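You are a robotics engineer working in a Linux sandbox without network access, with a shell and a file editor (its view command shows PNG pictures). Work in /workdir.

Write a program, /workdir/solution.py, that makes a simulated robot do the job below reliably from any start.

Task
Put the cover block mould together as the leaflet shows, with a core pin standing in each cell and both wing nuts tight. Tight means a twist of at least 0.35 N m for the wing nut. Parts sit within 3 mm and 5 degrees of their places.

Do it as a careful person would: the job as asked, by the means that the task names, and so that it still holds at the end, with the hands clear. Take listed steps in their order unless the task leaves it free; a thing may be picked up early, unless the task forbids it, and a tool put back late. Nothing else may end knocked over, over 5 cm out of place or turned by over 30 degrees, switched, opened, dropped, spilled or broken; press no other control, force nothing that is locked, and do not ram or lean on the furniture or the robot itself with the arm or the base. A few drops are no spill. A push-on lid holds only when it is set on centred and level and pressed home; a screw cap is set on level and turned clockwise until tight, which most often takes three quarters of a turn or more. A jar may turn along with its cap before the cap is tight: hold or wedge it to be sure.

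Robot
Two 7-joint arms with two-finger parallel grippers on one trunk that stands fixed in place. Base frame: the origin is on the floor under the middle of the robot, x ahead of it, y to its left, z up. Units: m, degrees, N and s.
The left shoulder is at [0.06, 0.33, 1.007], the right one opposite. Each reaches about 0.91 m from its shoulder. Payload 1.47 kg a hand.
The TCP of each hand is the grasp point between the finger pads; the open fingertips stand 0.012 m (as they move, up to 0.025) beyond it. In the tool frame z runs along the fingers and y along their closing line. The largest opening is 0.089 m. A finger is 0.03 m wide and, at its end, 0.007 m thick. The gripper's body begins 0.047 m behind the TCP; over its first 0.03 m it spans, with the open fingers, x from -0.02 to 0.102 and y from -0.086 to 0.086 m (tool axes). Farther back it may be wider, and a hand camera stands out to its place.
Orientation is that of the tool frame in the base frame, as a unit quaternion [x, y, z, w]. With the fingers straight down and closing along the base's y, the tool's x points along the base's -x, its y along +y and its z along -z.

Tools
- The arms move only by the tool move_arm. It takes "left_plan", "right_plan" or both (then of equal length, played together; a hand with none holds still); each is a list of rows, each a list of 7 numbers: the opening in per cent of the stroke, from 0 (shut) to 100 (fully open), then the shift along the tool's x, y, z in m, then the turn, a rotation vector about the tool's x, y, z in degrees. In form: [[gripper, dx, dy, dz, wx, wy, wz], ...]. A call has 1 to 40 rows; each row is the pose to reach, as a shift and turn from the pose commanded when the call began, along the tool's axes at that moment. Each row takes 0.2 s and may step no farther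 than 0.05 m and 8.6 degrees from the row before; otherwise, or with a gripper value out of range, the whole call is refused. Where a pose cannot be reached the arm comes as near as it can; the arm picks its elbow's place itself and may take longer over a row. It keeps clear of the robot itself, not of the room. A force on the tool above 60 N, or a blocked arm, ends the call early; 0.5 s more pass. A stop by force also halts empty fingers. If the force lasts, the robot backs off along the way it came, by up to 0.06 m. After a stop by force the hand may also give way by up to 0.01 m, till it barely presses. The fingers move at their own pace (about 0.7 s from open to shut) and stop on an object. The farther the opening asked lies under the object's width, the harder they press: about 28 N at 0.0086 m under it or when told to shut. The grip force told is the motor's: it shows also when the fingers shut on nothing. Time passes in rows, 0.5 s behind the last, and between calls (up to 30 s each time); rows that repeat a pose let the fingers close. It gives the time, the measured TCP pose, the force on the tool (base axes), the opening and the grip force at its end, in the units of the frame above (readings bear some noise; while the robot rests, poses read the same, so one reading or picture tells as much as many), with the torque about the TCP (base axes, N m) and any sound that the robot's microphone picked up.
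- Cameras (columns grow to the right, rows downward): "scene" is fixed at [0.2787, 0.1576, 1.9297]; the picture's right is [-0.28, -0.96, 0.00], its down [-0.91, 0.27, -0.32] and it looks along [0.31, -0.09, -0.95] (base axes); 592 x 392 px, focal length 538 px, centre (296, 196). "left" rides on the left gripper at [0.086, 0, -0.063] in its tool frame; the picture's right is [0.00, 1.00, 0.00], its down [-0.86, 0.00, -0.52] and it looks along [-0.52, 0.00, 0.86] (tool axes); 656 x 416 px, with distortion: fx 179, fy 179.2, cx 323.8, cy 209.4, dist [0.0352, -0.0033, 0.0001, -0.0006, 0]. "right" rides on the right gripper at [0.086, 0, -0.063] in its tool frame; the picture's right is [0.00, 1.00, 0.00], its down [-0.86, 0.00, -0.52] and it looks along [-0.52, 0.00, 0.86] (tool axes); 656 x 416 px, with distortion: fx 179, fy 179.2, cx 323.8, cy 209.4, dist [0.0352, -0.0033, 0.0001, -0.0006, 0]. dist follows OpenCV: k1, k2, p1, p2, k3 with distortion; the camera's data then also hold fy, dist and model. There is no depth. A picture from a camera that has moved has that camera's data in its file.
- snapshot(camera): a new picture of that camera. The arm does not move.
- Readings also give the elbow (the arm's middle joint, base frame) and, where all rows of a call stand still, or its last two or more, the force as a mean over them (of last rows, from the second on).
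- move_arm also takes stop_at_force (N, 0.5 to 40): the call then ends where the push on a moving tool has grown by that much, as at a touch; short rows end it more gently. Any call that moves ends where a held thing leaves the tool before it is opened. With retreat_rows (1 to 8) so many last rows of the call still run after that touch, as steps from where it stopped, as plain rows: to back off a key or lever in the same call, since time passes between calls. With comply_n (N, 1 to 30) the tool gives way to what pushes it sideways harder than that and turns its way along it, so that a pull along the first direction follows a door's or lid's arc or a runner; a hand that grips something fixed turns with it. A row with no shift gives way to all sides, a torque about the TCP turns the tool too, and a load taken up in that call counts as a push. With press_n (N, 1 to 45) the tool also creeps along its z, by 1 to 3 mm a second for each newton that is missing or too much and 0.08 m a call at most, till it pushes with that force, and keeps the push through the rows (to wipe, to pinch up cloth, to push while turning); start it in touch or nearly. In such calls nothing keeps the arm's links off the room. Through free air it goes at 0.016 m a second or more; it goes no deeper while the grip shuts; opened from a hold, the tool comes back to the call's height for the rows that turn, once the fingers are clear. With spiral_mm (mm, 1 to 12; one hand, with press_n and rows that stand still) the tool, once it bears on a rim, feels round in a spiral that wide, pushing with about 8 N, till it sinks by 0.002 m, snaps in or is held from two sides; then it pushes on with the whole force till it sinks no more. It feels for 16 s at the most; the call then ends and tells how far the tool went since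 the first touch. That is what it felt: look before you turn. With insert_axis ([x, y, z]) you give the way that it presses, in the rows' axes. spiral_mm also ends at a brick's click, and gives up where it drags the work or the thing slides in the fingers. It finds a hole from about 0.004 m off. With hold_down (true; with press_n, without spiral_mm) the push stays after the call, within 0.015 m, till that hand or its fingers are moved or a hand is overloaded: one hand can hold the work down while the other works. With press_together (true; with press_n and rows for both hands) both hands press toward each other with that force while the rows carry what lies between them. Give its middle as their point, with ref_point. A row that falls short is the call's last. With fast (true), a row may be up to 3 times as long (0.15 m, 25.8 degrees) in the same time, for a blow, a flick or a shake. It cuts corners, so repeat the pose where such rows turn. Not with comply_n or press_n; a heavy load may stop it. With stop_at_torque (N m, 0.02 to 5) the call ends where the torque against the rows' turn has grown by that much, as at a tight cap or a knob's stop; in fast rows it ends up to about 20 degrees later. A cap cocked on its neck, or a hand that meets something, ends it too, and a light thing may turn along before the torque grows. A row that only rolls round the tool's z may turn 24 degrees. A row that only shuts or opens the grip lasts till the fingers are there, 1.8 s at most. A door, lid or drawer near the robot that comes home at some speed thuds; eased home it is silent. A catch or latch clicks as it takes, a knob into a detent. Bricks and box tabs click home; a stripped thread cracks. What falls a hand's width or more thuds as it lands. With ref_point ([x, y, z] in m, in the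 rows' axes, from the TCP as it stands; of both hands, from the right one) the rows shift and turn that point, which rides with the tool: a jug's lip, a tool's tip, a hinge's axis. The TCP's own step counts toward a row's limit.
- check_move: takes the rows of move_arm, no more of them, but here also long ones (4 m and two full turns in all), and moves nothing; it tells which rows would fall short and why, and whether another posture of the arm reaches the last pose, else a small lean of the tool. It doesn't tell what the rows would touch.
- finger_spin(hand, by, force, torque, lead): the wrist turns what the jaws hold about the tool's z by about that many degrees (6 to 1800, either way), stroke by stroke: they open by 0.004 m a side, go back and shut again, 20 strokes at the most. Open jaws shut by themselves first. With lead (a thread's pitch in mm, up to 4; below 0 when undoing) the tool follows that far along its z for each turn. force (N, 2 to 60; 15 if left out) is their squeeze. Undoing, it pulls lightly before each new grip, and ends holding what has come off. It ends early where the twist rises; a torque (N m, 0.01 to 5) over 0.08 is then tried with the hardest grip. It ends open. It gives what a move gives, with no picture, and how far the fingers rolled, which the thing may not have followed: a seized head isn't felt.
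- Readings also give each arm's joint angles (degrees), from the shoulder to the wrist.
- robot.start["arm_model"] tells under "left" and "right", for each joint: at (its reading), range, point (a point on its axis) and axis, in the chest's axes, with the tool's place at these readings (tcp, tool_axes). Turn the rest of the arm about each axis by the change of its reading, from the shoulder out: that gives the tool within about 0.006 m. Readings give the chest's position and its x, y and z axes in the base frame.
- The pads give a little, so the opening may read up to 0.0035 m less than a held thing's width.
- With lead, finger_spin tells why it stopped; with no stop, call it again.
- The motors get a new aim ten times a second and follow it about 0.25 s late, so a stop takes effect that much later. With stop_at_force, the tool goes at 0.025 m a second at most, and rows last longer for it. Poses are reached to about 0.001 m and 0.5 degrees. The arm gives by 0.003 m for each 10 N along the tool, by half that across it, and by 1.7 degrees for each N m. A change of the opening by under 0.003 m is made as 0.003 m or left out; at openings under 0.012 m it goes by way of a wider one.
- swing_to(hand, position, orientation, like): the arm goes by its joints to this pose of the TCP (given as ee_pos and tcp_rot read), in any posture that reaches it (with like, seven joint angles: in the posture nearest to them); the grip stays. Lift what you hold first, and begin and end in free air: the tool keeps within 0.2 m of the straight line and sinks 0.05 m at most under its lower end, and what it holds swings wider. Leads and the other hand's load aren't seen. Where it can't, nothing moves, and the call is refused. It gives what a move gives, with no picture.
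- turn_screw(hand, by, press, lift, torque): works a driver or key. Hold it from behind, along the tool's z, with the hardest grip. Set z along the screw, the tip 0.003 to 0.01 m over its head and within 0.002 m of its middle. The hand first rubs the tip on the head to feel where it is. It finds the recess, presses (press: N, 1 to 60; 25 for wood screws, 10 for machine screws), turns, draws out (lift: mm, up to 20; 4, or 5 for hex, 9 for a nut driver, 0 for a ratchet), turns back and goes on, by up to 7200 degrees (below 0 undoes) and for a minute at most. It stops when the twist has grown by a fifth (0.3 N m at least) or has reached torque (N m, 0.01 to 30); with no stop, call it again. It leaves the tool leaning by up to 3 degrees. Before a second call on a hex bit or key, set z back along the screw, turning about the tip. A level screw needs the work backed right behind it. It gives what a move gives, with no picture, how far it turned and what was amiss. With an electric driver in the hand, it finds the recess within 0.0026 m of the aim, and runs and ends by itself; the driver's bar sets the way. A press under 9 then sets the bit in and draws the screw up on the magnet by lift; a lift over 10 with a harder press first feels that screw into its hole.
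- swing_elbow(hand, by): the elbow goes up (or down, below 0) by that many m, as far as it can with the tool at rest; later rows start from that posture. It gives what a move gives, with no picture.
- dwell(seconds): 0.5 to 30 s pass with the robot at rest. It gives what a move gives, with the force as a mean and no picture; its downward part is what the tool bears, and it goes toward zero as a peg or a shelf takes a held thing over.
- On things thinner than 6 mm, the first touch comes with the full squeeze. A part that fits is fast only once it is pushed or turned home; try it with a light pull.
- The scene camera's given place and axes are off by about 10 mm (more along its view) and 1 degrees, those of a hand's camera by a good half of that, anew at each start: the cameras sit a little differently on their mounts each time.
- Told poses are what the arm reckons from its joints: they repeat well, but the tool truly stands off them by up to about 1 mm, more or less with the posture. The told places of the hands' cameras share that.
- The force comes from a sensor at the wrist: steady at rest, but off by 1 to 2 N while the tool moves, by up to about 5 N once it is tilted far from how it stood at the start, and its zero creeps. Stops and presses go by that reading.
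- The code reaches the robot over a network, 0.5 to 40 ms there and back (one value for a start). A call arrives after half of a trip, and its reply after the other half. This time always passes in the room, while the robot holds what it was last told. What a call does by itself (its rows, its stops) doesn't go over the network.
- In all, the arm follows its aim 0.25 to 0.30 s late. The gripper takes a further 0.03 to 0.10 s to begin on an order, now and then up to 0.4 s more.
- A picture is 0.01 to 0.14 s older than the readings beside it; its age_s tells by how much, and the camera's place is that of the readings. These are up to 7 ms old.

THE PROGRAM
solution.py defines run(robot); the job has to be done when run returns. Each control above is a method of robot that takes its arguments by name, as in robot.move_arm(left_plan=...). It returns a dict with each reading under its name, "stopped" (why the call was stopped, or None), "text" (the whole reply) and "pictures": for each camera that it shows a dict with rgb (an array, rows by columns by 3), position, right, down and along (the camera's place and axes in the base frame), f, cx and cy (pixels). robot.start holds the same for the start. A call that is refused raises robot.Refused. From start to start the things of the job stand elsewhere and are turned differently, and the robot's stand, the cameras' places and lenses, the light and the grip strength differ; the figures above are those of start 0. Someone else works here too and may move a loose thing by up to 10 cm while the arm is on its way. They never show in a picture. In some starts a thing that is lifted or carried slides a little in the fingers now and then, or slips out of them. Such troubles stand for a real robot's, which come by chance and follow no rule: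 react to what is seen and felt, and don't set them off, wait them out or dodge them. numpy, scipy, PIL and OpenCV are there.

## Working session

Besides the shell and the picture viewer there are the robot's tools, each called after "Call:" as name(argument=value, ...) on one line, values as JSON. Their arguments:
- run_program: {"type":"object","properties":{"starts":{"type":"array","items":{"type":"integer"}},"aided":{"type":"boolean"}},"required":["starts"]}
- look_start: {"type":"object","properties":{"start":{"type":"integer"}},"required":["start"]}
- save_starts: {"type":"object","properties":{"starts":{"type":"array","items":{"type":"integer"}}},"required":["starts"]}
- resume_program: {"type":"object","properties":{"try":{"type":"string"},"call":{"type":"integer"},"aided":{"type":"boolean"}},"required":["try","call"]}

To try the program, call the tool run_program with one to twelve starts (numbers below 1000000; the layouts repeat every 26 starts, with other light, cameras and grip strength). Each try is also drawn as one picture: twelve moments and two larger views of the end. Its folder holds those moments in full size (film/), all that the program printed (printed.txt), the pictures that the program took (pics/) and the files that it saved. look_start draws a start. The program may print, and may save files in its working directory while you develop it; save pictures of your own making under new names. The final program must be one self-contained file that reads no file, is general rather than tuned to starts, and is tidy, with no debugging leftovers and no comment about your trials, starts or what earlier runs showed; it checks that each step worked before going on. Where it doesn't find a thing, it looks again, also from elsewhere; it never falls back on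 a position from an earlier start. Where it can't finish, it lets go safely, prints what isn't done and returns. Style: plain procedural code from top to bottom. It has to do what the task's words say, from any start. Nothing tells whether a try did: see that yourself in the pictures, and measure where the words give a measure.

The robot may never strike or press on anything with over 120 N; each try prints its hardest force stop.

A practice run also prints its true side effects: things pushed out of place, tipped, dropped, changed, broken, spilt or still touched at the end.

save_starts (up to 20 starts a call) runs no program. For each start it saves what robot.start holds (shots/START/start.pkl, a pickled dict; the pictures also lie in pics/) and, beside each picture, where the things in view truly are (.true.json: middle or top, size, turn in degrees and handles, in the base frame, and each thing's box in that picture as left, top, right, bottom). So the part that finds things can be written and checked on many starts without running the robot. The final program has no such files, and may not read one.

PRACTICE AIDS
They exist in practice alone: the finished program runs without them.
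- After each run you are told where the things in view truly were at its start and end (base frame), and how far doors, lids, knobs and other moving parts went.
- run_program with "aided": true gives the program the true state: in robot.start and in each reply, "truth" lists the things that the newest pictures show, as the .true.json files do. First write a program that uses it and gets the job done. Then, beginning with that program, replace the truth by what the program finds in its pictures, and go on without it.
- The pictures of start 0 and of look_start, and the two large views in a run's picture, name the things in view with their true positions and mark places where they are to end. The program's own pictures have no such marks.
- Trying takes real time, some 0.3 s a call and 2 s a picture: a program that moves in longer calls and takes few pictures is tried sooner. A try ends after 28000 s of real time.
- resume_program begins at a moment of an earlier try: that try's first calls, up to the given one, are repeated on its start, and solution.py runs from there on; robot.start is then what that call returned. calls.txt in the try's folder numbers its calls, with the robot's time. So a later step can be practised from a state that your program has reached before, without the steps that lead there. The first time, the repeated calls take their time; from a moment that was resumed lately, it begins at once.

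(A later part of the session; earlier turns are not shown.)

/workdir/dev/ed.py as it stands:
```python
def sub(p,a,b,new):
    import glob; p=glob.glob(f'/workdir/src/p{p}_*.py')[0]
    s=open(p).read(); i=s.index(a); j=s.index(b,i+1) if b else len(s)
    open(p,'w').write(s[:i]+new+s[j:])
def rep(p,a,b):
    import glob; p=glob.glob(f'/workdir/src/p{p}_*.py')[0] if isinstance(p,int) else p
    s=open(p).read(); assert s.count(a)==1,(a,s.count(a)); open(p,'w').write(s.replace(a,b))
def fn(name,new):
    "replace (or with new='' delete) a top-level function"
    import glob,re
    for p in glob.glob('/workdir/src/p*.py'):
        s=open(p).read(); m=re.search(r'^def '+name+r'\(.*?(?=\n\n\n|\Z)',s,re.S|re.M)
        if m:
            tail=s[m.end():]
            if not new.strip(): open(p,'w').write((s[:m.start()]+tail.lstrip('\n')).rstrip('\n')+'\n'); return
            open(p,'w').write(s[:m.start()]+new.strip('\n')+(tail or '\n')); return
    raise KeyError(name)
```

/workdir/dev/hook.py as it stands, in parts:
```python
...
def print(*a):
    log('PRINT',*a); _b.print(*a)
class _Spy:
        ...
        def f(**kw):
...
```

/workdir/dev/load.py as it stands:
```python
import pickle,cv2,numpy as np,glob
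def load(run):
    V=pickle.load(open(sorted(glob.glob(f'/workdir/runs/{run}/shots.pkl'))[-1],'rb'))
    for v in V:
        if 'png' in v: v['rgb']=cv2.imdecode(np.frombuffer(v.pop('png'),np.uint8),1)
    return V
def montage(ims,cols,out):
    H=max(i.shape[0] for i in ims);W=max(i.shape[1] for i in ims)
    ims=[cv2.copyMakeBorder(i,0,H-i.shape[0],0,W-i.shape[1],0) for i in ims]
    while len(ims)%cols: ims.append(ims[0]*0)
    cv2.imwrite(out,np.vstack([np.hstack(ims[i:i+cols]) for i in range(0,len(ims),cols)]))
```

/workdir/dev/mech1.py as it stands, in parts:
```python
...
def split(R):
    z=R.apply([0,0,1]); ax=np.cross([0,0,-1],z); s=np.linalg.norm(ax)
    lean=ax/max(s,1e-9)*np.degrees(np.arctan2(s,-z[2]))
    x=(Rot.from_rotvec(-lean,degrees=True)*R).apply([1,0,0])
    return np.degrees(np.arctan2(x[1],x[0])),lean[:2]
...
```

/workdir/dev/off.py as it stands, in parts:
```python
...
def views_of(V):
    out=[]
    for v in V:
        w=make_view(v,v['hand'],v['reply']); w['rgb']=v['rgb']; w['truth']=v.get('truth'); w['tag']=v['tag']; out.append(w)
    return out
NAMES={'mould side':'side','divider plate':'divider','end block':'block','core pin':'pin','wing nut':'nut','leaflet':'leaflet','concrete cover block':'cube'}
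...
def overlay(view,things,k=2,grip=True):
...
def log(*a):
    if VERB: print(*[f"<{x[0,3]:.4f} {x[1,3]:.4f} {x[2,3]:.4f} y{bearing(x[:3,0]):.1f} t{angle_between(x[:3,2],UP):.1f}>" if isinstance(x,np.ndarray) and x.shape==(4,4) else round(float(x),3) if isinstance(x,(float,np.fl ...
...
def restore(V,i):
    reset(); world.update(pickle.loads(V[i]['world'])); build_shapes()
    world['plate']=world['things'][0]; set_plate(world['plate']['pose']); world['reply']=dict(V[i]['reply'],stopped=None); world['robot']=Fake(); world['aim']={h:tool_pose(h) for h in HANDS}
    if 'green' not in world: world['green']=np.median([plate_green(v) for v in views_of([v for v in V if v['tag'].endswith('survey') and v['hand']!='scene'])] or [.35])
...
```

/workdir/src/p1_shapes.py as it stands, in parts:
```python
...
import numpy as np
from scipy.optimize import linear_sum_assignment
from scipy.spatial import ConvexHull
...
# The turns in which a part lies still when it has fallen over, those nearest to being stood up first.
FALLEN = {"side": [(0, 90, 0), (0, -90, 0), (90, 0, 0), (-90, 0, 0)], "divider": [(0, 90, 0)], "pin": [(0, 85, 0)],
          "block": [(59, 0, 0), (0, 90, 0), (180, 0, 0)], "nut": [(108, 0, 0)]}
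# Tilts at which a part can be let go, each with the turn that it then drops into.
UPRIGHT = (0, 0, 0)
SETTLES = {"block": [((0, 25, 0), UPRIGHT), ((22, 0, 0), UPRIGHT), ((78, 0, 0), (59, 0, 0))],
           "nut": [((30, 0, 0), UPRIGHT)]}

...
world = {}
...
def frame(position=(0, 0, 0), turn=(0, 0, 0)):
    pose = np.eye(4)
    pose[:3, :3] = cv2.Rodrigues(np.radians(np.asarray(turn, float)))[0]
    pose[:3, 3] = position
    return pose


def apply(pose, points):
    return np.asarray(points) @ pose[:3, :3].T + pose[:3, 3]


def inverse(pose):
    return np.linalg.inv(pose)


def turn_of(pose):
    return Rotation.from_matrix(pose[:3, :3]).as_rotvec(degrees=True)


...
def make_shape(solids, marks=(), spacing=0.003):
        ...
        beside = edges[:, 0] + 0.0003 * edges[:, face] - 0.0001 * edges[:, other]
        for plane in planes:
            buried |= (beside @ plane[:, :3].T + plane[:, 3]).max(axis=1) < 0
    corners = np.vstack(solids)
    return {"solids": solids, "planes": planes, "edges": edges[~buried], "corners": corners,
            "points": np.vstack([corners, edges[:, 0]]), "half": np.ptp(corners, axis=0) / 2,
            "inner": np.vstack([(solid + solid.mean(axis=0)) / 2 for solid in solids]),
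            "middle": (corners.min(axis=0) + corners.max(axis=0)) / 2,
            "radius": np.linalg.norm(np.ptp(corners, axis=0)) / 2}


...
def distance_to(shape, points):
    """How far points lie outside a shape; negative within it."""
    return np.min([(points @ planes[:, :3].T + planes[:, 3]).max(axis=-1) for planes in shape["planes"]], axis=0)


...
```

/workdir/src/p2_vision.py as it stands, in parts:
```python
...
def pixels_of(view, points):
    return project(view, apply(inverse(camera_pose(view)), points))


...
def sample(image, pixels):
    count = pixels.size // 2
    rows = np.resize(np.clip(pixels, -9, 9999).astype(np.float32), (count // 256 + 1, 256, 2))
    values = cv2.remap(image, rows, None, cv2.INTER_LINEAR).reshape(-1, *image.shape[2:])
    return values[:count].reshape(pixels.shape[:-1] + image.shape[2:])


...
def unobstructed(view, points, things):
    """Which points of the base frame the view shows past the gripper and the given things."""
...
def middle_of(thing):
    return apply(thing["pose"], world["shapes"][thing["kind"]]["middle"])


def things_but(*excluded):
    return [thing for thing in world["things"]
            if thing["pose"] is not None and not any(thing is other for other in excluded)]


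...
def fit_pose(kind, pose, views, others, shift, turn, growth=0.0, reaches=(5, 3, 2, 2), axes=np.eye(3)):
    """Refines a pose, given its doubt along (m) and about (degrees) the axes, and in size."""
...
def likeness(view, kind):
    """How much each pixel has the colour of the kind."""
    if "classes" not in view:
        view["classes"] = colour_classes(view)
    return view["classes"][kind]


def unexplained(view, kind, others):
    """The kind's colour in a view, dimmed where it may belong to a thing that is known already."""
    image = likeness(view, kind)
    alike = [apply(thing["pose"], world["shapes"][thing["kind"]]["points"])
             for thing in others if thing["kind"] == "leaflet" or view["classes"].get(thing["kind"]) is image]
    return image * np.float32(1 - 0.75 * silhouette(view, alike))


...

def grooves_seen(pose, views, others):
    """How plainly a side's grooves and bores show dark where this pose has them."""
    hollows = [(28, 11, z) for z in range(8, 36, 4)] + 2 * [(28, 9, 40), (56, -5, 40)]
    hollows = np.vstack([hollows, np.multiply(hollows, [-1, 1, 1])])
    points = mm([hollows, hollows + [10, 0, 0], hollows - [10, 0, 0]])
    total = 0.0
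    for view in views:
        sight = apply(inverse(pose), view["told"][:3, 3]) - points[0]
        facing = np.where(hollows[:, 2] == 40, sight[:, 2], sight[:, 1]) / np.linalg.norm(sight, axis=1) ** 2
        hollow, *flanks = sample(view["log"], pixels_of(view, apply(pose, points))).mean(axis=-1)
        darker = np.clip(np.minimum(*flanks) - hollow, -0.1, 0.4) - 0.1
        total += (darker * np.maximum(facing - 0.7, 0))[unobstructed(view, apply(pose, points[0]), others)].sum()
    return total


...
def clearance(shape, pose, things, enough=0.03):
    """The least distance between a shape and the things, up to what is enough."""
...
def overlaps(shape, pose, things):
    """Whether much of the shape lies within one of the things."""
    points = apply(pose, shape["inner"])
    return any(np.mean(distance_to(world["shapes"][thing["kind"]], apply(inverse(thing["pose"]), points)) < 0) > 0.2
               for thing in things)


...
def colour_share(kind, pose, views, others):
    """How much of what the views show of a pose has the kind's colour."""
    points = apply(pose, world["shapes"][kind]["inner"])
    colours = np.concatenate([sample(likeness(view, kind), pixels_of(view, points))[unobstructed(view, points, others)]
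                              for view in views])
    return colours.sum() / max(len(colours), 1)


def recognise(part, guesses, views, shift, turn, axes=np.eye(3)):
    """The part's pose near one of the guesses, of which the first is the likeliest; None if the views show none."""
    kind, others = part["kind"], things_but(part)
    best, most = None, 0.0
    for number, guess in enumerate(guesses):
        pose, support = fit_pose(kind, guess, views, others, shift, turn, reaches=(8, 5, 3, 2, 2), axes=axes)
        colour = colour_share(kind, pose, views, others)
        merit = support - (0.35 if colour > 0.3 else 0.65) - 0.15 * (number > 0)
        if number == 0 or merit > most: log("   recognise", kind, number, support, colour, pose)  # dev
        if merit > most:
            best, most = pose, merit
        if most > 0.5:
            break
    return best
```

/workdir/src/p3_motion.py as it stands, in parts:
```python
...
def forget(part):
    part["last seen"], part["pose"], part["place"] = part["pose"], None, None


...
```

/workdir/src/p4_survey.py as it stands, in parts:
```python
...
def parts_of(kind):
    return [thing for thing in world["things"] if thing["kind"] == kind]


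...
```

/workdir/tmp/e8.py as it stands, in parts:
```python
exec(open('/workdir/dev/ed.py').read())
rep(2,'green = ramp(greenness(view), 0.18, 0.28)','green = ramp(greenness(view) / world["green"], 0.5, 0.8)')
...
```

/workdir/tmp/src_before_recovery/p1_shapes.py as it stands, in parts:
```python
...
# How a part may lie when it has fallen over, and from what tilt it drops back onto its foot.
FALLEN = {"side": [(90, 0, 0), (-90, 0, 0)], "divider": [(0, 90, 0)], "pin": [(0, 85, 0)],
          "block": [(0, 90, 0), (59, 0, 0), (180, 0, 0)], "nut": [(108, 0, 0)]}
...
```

View /workdir/tmp/a.png

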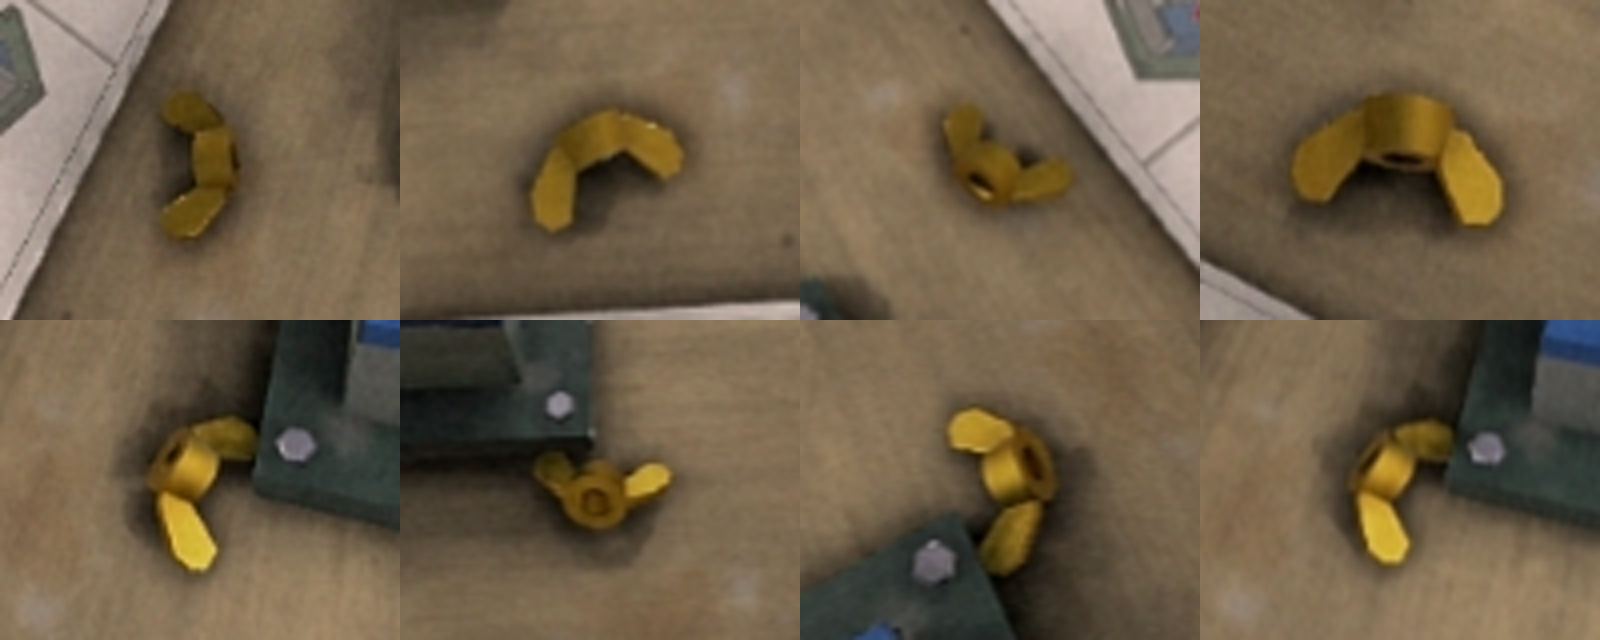

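```bash
cd /workdir && cat > tmp/e9.py <<'EOF'
exec(open('/workdir/dev/ed.py').read())
rep(1,'"nut": [(108, 0, 0)]}','"nut": [(90, 0, 0), (123, 0, 0)]}')
rep(1,'FALLEN = {"side": [(0, 90, 0), (0, -90, 0), (90, 0, 0), (-90, 0, 0)],','FALLEN = {"side": [(90, 0, 0), (-90, 0, 0)],')
rep(1,'''           "nut": [((30, 0, 0), UPRIGHT)]}''','''           "nut": [((30, 0, 0), UPRIGHT)], "side": [((0, 90, 0), (0, 90, 0)), ((0, -90, 0), (0, -90, 0))]}''')
rep(1,'''            "radius": np''','''            "core": max(solids, key=lambda solid: ConvexHull(solid).volume).mean(axis=0),
            "radius": np''')
rep(2,'''def grooves_seen(''','''def colour_volume(kind, views, cells, others):
    """How much each cell of space has the kind's colour in all the views that show it."""
    colours = np.array([sample(likeness(view, kind), pixels_of(view, cells)) for view in views])
    likely = np.sort(colours, axis=0)[-2:].min(axis=0) > 0.2
    seen = np.array([unobstructed(view, cells[likely], others) for view in views])
    volume = np.zeros(likely.shape, np.float32)
    volume[likely] = np.where(seen, colours[:, likely], 1).min(axis=0) * np.minimum(seen.sum(axis=0) / 2, 1)
    return gaussian_filter(np.pad(volume[2:-2, 2:-2, 2:-2], 2), 0.6)


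def search_tumbled(kind, views, centre, others, count=600, cell=0.003):
    """Poses in any turn round a point, best first, in which the shape is full of its colour and has none round it."""
    shape, random = world["shapes"][kind], np.random.default_rng(0)
    corner = np.append(centre[:2] - 0.21, world["bench"][2, 3] - 1.5 * cell)
    cells = corner + cell * np.moveaxis(np.indices((140, 140, 45)), 0, -1)
    volume = colour_volume(kind, views, cells, others)
    probes = shape["middle"] + random.uniform(-1, 1, (2000, 3)) * (shape["half"] + 0.01)
    outside = distance_to({"planes": shape["planes"][kind == "pin":]}, probes)
    inner, outer = probes[outside < 0][:80], probes[(outside > 0.003) & (outside < 0.01)][:80]
    probes = np.vstack([inner, outer]) - shape["core"]

    chance = gaussian_filter(volume, 2).ravel().astype(float) ** 2 + 1e-12
    places = random.choice(cells.reshape(-1, 3), count, p=chance / chance.sum())
    turns, scores = Rotation.from_quat(random.normal(size=(count, 4))).as_matrix(), np.full(count, -1.0)
    for stride in np.geomspace(1, 0.08, 150):
        new_places = places + random.normal(0, 0.012 * stride, (count, 3))
        new_turns = Rotation.from_rotvec(random.normal(0, 0.4 * stride * (kind != "pin"), (count, 3))).as_matrix() @ turns
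        index = np.rint((probes @ new_turns.transpose(0, 2, 1) + new_places[:, None] - corner) / cell).astype(int)
        colours = volume.ravel()[np.ravel_multi_index(index.transpose(2, 0, 1), volume.shape, mode="clip")]
        new_scores = colours[:, :len(inner)].mean(axis=1) - 0.7 * colours[:, len(inner):].mean(axis=1)
        better = new_scores > scores
        places[better], turns[better], scores[better] = new_places[better], new_turns[better], new_scores[better]
    return [frame(places[k], turn_of(turns[k])) @ frame(-shape["core"]) for k in np.argsort(-scores) if scores[k] > 0.1]


def grooves_seen(''')
rep(1,'from scipy.optimize','from scipy.ndimage import gaussian_filter\nfrom scipy.optimize')
rep(2,'''def recognise(''','''def detect_tumbled(kind, guesses, views, others):
    """The pose in any turn that the views bear out best, starting from the guesses; None if they bear out none."""
    shape, solid = world["shapes"][kind], others + [{"kind": "bench", "pose": world["bench"]}]
    tried, found = [], []
    for guess in guesses:
        corners = apply(guess, shape["corners"][::3])
        if len(tried) < 100 and all(distance_to(shape, apply(back, corners)).max() > 0.004 for back in tried):
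            if clearance(shape, guess, solid, 0) > -0.006:
                tried.append(inverse(guess))
                found.append(fit_pose(kind, guess, views, others, [0.004] * 3, [10] * 3, reaches=(7, 4, 2)))
    best, most = None, 0.3
    for rough, _ in sorted(found, key=lambda entry: -entry[1])[:12]:
        pose, support = fit_pose(kind, rough, views, others, [0.004] * 3, [10] * 3)
        merit = support * np.sqrt(min(colour_share(kind, pose, views, others) / 0.5, 1))
        if merit > most and -0.003 < clearance(shape, pose, solid) < 0.003 and not overlaps(shape, pose, others):
            best, most = pose, merit
    log("   tumbled", kind, len(tried), most, best)  # dev
    return best


def recognise(''')
EOF
python3 tmp/e9.py; cat > dev/tb.py <<'EOF'
# tb.py run:firstidx:kind[:forget] ...  general detection on three close views
exec(open('/workdir/dev/off.py').read())
C={}; ims=[]
for a in sys.argv[1:]:
    run,i,kind,*f=a.split(':'); i=int(i)
    if run not in C: C[run]=load(run)
    V=C[run]; restore(V,i); W=views_of([v for v in V[i:i+3] if v['tag']==V[i]['tag']])
    if f: forget(parts_of(kind)[int(f[0])])
    part=[p for p in parts_of(kind) if p['pose'] is None][0]; t=time.time(); c=part['last seen'][:3,3]
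    G=search_tumbled(kind,W,c,things_but()); t1=time.time()-t
    part['pose']=detect_tumbled(kind,G,W,things_but())
    T=[t for w in W for t in w['truth'] if NAMES.get(t['name'])==kind]
    m=middle_of(part) if part['pose'] is not None else c
    T=min(T,key=lambda t:np.linalg.norm(t['centre']-m))
    print(a,len(G),f'{t1:.0f}+{time.time()-t-t1:.0f}s','truth',T['centre'],T['yaw'],T['tilt'],'err',((m-T['centre'])*1000).round())
    for w in W:
        k=3 if kind!='side' else 1.2; im=overlay(w,[part],k,False); q=(w['size']-1-pixels_of(w,np.array(T['centre'])))*k
        ims.append(np.uint8(255*(cv2.getRectSubPix(im,(300,240),tuple(map(float,q)))/255.)**.7))
    ims+=[ims[-1]*0]*(3-len(W))
montage(ims,6,'/workdir/tmp/a.png')
EOF
python3 dev/tb.py 025_start17:45:nut 025_start17:49:nut 025_start19:55:pin 025_start19:26:side 025_start6:24:side 025_start20:61:pin:2 025_start20:34:divider:0 025_start20:41:block:0
```

```text
   tumbled nut 100 0.937 <0.7801 0.1069 0.7449 y-64.9 t88.6>
025_start17:45:nut 456 1+3s truth [0.791, 0.112, 0.746] -66.0 90 err [ 0.  0. -1.]
   tumbled nut 100 0.85 <0.7418 0.1039 0.7495 y-95.9 t122.4>
025_start17:49:nut 452 1+3s truth [0.731, 0.105, 0.744] -97.0 123 err [ 0. -0. -1.]
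   tumbled pin 100 0.932 <0.5516 -0.0535 0.7520 y161.8 t85.1>
025_start19:55:pin 301 1+3s truth [0.522, -0.032, 0.756] -126.0 85 err [ 0.  1. -1.]
   tumbled side 100 0.3 None
025_start19:26:side 590 2+4s truth [0.648, 0.036, 0.784] -92.0 0 err [ 0.  1. 10.]
   tumbled side 100 0.55 <0.9675 0.4415 0.8142 y-160.0 t65.7>
025_start6:24:side 584 1+4s truth [0.873, 0.276, 0.752] -92.0 90 err [ 93. 184.  71.]
   tumbled pin 100 0.419 <0.6642 -0.0543 0.7466 y25.9 t30.2>
025_start20:61:pin:2 348 1+3s truth [0.691, -0.031, 0.775] -7.0 3 err [-12. -10.   6.]
   tumbled divider 100 0.3 None
025_start20:34:divider:0 553 1+1s truth [0.589, -0.291, 0.769] -99.0 0 err [  0.  -1. -32.]
   tumbled block 100 0.99 <0.5207 -0.0924 0.7299 y105.1 t0.2>
025_start20:41:block:0 591 1+2s truth [0.521, -0.092, 0.757] -75.0 0 err [-0. -0. -1.]
```

```bash
cd /workdir && cat > dev/lk.py <<'EOF'
exec(open('/workdir/dev/off.py').read())
C={}; ims=[]
for a in sys.argv[1:]:
    run,i,kind=a.split(':'); i=int(i)
    if run not in C: C[run]=load(run)
    V=C[run]; restore(V,i); W=views_of(V[i:i+3])
    for w in W: ims.append(cv2.resize(w['rgb'][::-1,::-1,::-1],None,fx=.8,fy=.8,interpolation=cv2.INTER_AREA))
    for w in W: ims.append(cv2.resize(cv2.merge([np.uint8(255*likeness(w,kind))[::-1,::-1]]*3),None,fx=.8,fy=.8,interpolation=cv2.INTER_AREA))
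montage(ims,3,'/workdir/tmp/a.png')
EOF
python3 dev/lk.py 025_start19:26:side 025_start20:34:divider; grep "snap 3[3-6]" runs/025_start20/log.txt
```

```text
#157 snap 33 right work_on/insert/aim
#165 snap 34 right work_on/take
#174 snap 35 right work_on/insert/aim
#182 snap 36 right inspect/look_closely
```

View /workdir/tmp/a.png

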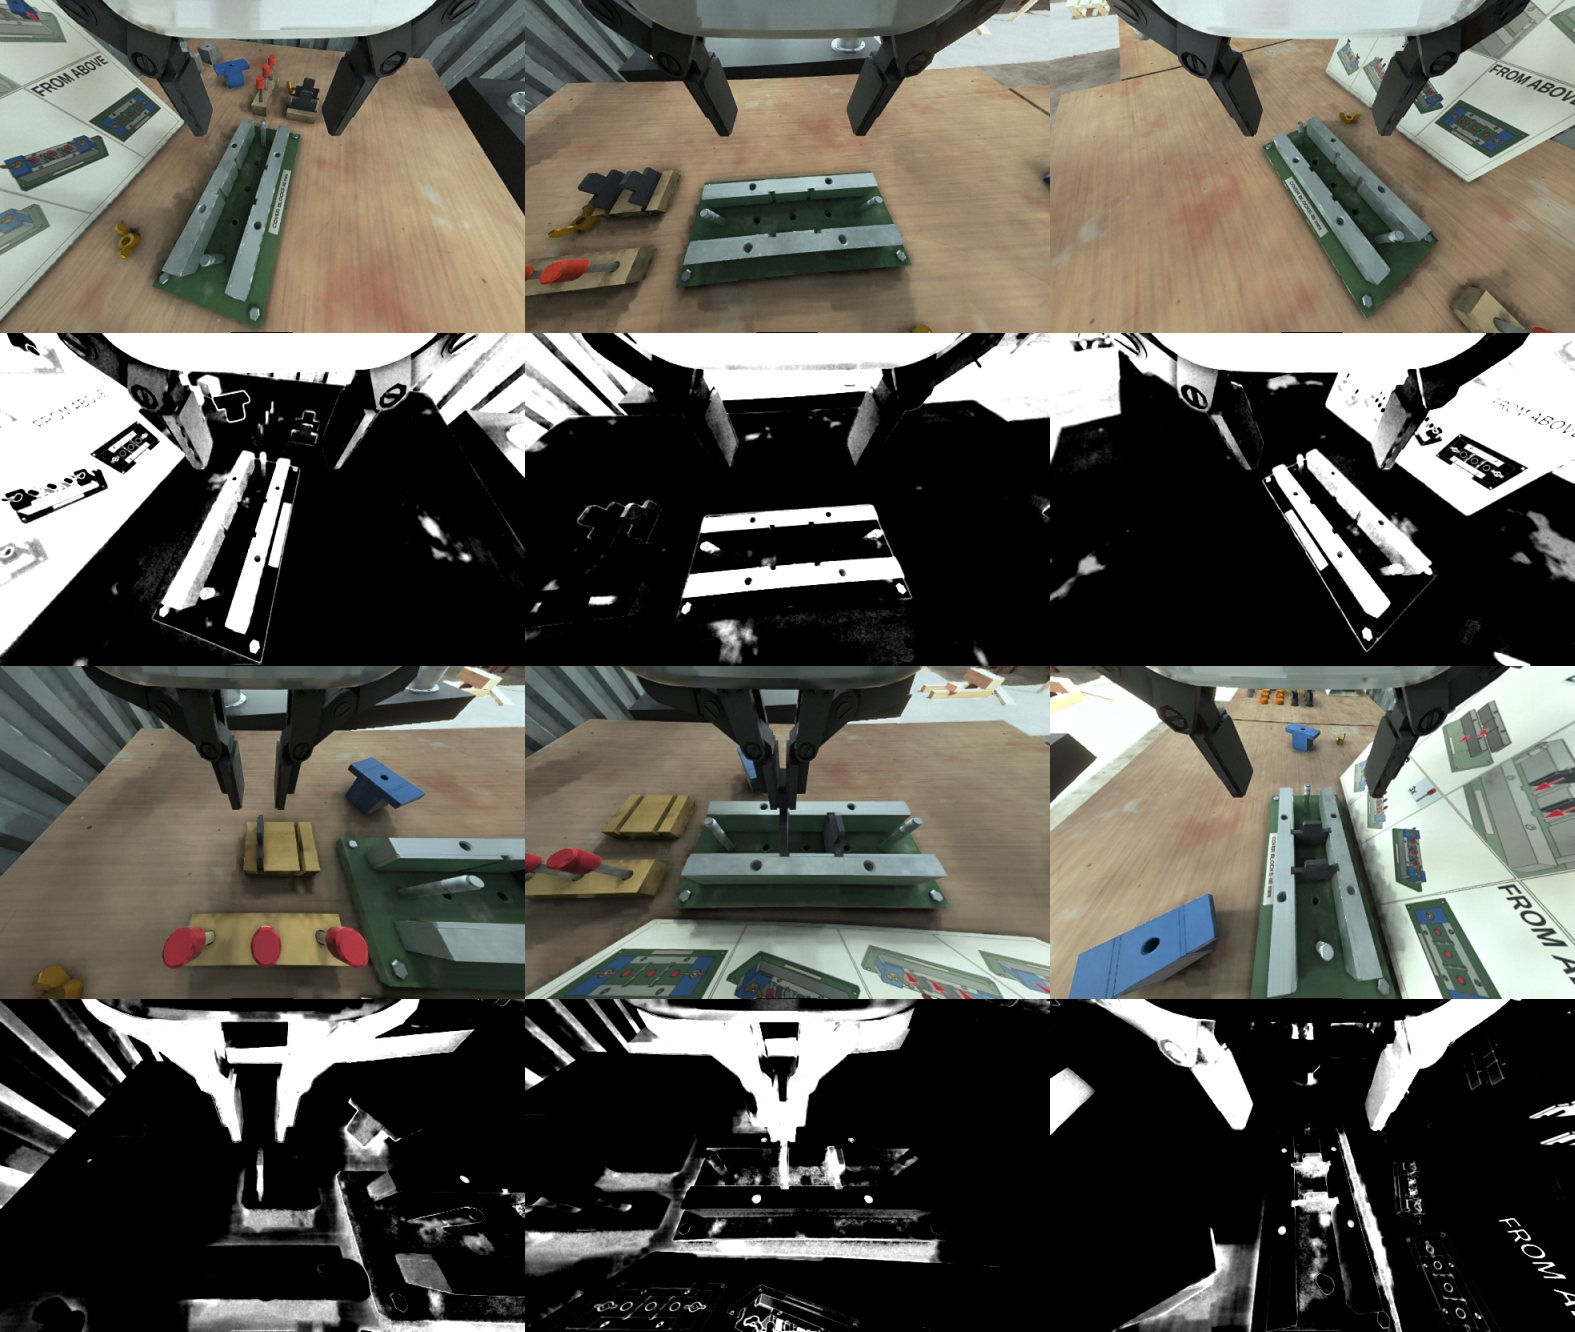

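```bash
cd /workdir && python3 - <<'EOF'
exec(open('/workdir/dev/ed.py').read())
fn('colour_volume','''
def colour_volume(kind, views, cells, others):
    """How well the views that show a cell of space agree that it has the kind's colour."""
    colours = np.array([sample(unexplained(view, kind, others), pixels_of(view, cells)) for view in views])
    likely = colours.sum(axis=0) > 0.3 * len(views)
    seen = np.array([unobstructed(view, cells[likely], others) for view in views])
    volume = np.zeros(likely.shape, np.float32)
    volume[likely] = ((seen * colours[:, likely]).sum(axis=0) / np.maximum(seen.sum(axis=0), 2.5)) ** 2
    return gaussian_filter(np.pad(volume[2:-2, 2:-2, 2:-2], 2), 0.6)
''')
EOF
grep -E "snap.*inspect" runs/025_start20/log.txt | awk '{printf $3" "}'; grep -E "snap.*closely" runs/014_start25/log.txt runs/017_start11/log.txt runs/016_start5/log.txt| awk '{printf substr($1,6,12)" "$3"; "}'; echo; python3 dev/tb.py 025_start17:45:nut 025_start17:49:nut 025_start19:55:pin 025_start19:26:side 025_start6:24:side 025_start20:61:pin:2 025_start20:36:divider:0 025_start20:36:divider:1 025_start20:29:side:0
```

```text
29 30 31 36 37 38 43 44 45 61 62 63 014_start25/ 29; 014_start25/ 30; 014_start25/ 31; 014_start25/ 41; 014_start25/ 42; 014_start25/ 43; 014_start25/ 54; 014_start25/ 55; 014_start25/ 56; 014_start25/ 57; 014_start25/ 58; 014_start25/ 59; 014_start25/ 60; 014_start25/ 61; 014_start25/ 62; 014_start25/ 64; 014_start25/ 65; 014_start25/ 66; 014_start25/ 77; 014_start25/ 78; 014_start25/ 79; 014_start25/ 80; 014_start25/ 81; 014_start25/ 82; 014_start25/ 83; 014_start25/ 84; 014_start25/ 85; 014_start25/ 86; 014_start25/ 87; 014_start25/ 88; 014_start25/ 89; 014_start25/ 90; 014_start25/ 91; 014_start25/ 92; 014_start25/ 93; 014_start25/ 94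; 014_start25/ 96; 014_start25/ 97; 014_start25/ 98; 014_start25/ 109; 014_start25/ 110; 014_start25/ 111; 017_start11/ 27; 017_start11/ 28; 017_start11/ 29; 016_start5/l 24; 016_start5/l 25; 016_start5/l 26; 016_start5/l 43; 016_start5/l 44; 016_start5/l 45; 016_start5/l 46; 016_start5/l 47; 016_start5/l 48; 016_start5/l 49; 016_start5/l 50; 016_start5/l 51; 016_start5/l 52; 016_start5/l 53; 016_start5/l 54; 
   tumbled nut 100 0.937 <0.7801 0.1069 0.7449 y-64.9 t88.7>
025_start17:45:nut 489 1+3s truth [0.791, 0.112, 0.746] -66.0 90 err [ 0.  0. -1.]
   tumbled nut 100 0.846 <0.7418 0.1039 0.7494 y84.1 t122.3>
025_start17:49:nut 492 1+3s truth [0.731, 0.105, 0.744] -97.0 123 err [ 0. -0. -1.]
   tumbled pin 100 0.946 <0.5515 -0.0535 0.7525 y42.6 t85.5>
025_start19:55:pin 330 1+3s truth [0.522, -0.032, 0.756] -126.0 85 err [ 0.  1. -1.]
   tumbled side 100 0.3 None
025_start19:26:side 588 1+4s truth [0.648, 0.036, 0.784] -92.0 0 err [ 0.  1. 10.]
   tumbled side 100 0.556 <0.9426 0.4713 0.8296 y-162.8 t96.7>
025_start6:24:side 327 1+3s truth [0.873, 0.276, 0.752] -92.0 90 err [ 74. 176.  75.]
   tumbled pin 100 0.3 None
025_start20:61:pin:2 417 1+3s truth [0.691, -0.031, 0.775] -7.0 3 err [ -1.  -2. -40.]
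   tumbled divider 100 0.714 <0.6851 -0.0614 0.7482 y81.0 t0.6>
025_start20:36:divider:0 544 1+4s truth [0.686, -0.061, 0.779] -99.0 0 err [-1. -0.  1.]
   tumbled divider 100 0.625 <0.7252 -0.0076 0.7826 y-97.6 t94.3>
025_start20:36:divider:1 526 1+4s truth [0.696, -0.004, 0.779] -99.0 0 err [-2.  1.  1.]
   tumbled side 100 0.3 None
025_start20:29:side:0 584 1+4s truth [0.652, -0.027, 0.769] -99.0 0 err [  1.   0. -21.]
```

```bash
cd /workdir && cat > tmp/t37.py <<'EOF'
exec(open('/workdir/dev/off.py').read())
for a in sys.argv[1:]:
    run,i,kind,f=a.split(':'); i=int(i); V=load(run); restore(V,i); W=views_of(V[i:i+3]); part=parts_of(kind)[int(f)]; true=part['pose']; forget(part); sh=world['shapes'][kind]
    O=things_but(); G=search_tumbled(kind,W,true[:3,3],O); solid=O+[{"kind": "bench", "pose": world["bench"]}]
    log('true',true,*fit_pose(kind,true,W,O,[.004]*3,[10]*3),clearance(sh,true,solid),overlaps(sh,true,O))
    for k in (0,1,2,3,5,10,20,40,80,160):
        g=G[k]; r=inverse(true)@g; p,s=fit_pose(kind,g,W,O,[.004]*3,[10]*3,reaches=(7,4,2)); q=inverse(true)@p
        log(k,((apply(r,sh['core'])-sh['core'])*1000).round(),turn_of(r).round(),clearance(sh,g,solid,0),'->',((apply(q,sh['core'])-sh['core'])*1000).round(),turn_of(q).round(),s)
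EOF
python3 tmp/t37.py 025_start20:29:side:0 025_start20:61:pin:2
```

```text
true <0.6531 -0.0268 0.7476 y-98.9 t0.0> <0.6525 -0.0266 0.7477 y-99.0 t0.2> 0.856 -0.009 False
0 [8. 1. 6.] [170.  -1.   0.] -0.006 -> [11.  4.  0.] [179.  -0.  -0.] 0.657
1 [-3. -0.  5.] [-179.    2.    0.] -0.007 -> [-0.  4.  0.] [180.  -0.  -0.] 0.756
2 [-4. -4. 10.] [-13.  -2.   0.] -0.004 -> [-0. -2.  0.] [-4.  0. -0.] 0.757
3 [15. -4. 10.] [-21.  -1.   1.] -0.002 -> [13. -5.  9.] [-27.  -3.   1.] 0.309
5 [-4. -2. 11.] [ 9. -4.  0.] -0.005 -> [-2. -3. 12.] [ 4. -8. -1.] 0.407
10 [18. -4. 16.] [-22.  -2.   1.] -0.001 -> [16. -4. 12.] [-27.  -5.   1.] 0.244
20 [-15.   0.  14.] [  3.  34. 177.] -0.001 -> [-15.  -2.   8.] [  3.  43. 173.] 0.242
40 [13. -0. 14.] [  -8.  -55. -171.] -0.001 -> [13. -2. 16.] [ 11.  46. 172.] 0.309
80 [10.  2. 21.] [150.  -2.  -2.] 0.0 -> [11.  2. 21.] [151.  -4.  -2.] 0.228
160 [80. -3.  7.] [-11.  -2.   2.] -0.006 -> [79. -4.  3.] [-10.  -3.   1.] 0.321
true <0.6904 -0.0326 0.7350 y-158.9 t0.0> <0.6903 -0.0329 0.7357 y-158.4 t3.5> 0.92 -0.008 True
0 [-2. -7. -3.] [  28. -121.   65.] 0.0 -> [-4. -5. -3.] [  26. -120.   66.] 0.305
1 [-3. -3.  2.] [  56.    1. -122.] -0.003 -> [-1. -3.  2.] [  44.    4. -123.] 0.331
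2 [-1. -0. -0.] [-46.  52.  59.] -0.003 -> [-1. -1. -2.] [-48.  60.  57.] 0.243
3 [ 1. -0. -2.] [-138.  -47.  -85.] 0.0 -> [-1. -3. -6.] [-140.  -48.  -85.] 0.288
5 [-3. -3.  2.] [  49.   -3. -126.] -0.003 -> [-1. -3.  2.] [  39.   -0. -128.] 0.442
10 [-7. -2.  3.] [  74.  -19. -131.] -0.009 -> [-5. -3. -1.] [  76.  -22. -129.] 0.309
20 [-3. -0.  1.] [-51.   8.  48.] -0.009 -> [-2. -2.  2.] [-54.  11.  48.] 0.29
40 [ 1. -4. -3.] [154. -23.  61.] 0.0 -> [ 0. -5. -5.] [154. -24.  58.] 0.338
80 [ 1. -0. -2.] [-56.  75.  58.] -0.003 -> [-1. -2. -2.] [-56.  73.  60.] 0.233
160 [-5. -4.  2.] [-25. -53.  70.] -0.009 -> [-3. -5.  1.] [-24. -50.  70.] 0.244
```

```bash
cd /workdir && python3 - <<'EOF'
exec(open('/workdir/dev/off.py').read())
V=load('025_start6'); ims=[]
for i,c in ((24,[0.853,0.333,0.752]),(26,[0.853,0.22,0.752]),(23,[0.798,0.329,0.781]),(24,[0.853,0.22,0.752]),(26,[0.853,0.333,0.752]),(23,[0.806,0.217,0.781])):
    restore(V,i); w=views_of([V[i]])[0]
    im=cv2.getRectSubPix(w['rgb'][:,:,::-1],(80,60),tuple(map(float,pixels_of(w,np.array(c)))))[::-1,::-1]
    ims.append(cv2.resize(np.uint8(255*(im/255.)**.7),None,fx=6,fy=6,interpolation=cv2.INTER_CUBIC))
montage(ims,3,'tmp/a.png')
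EOF
```

```text
(no output)
```

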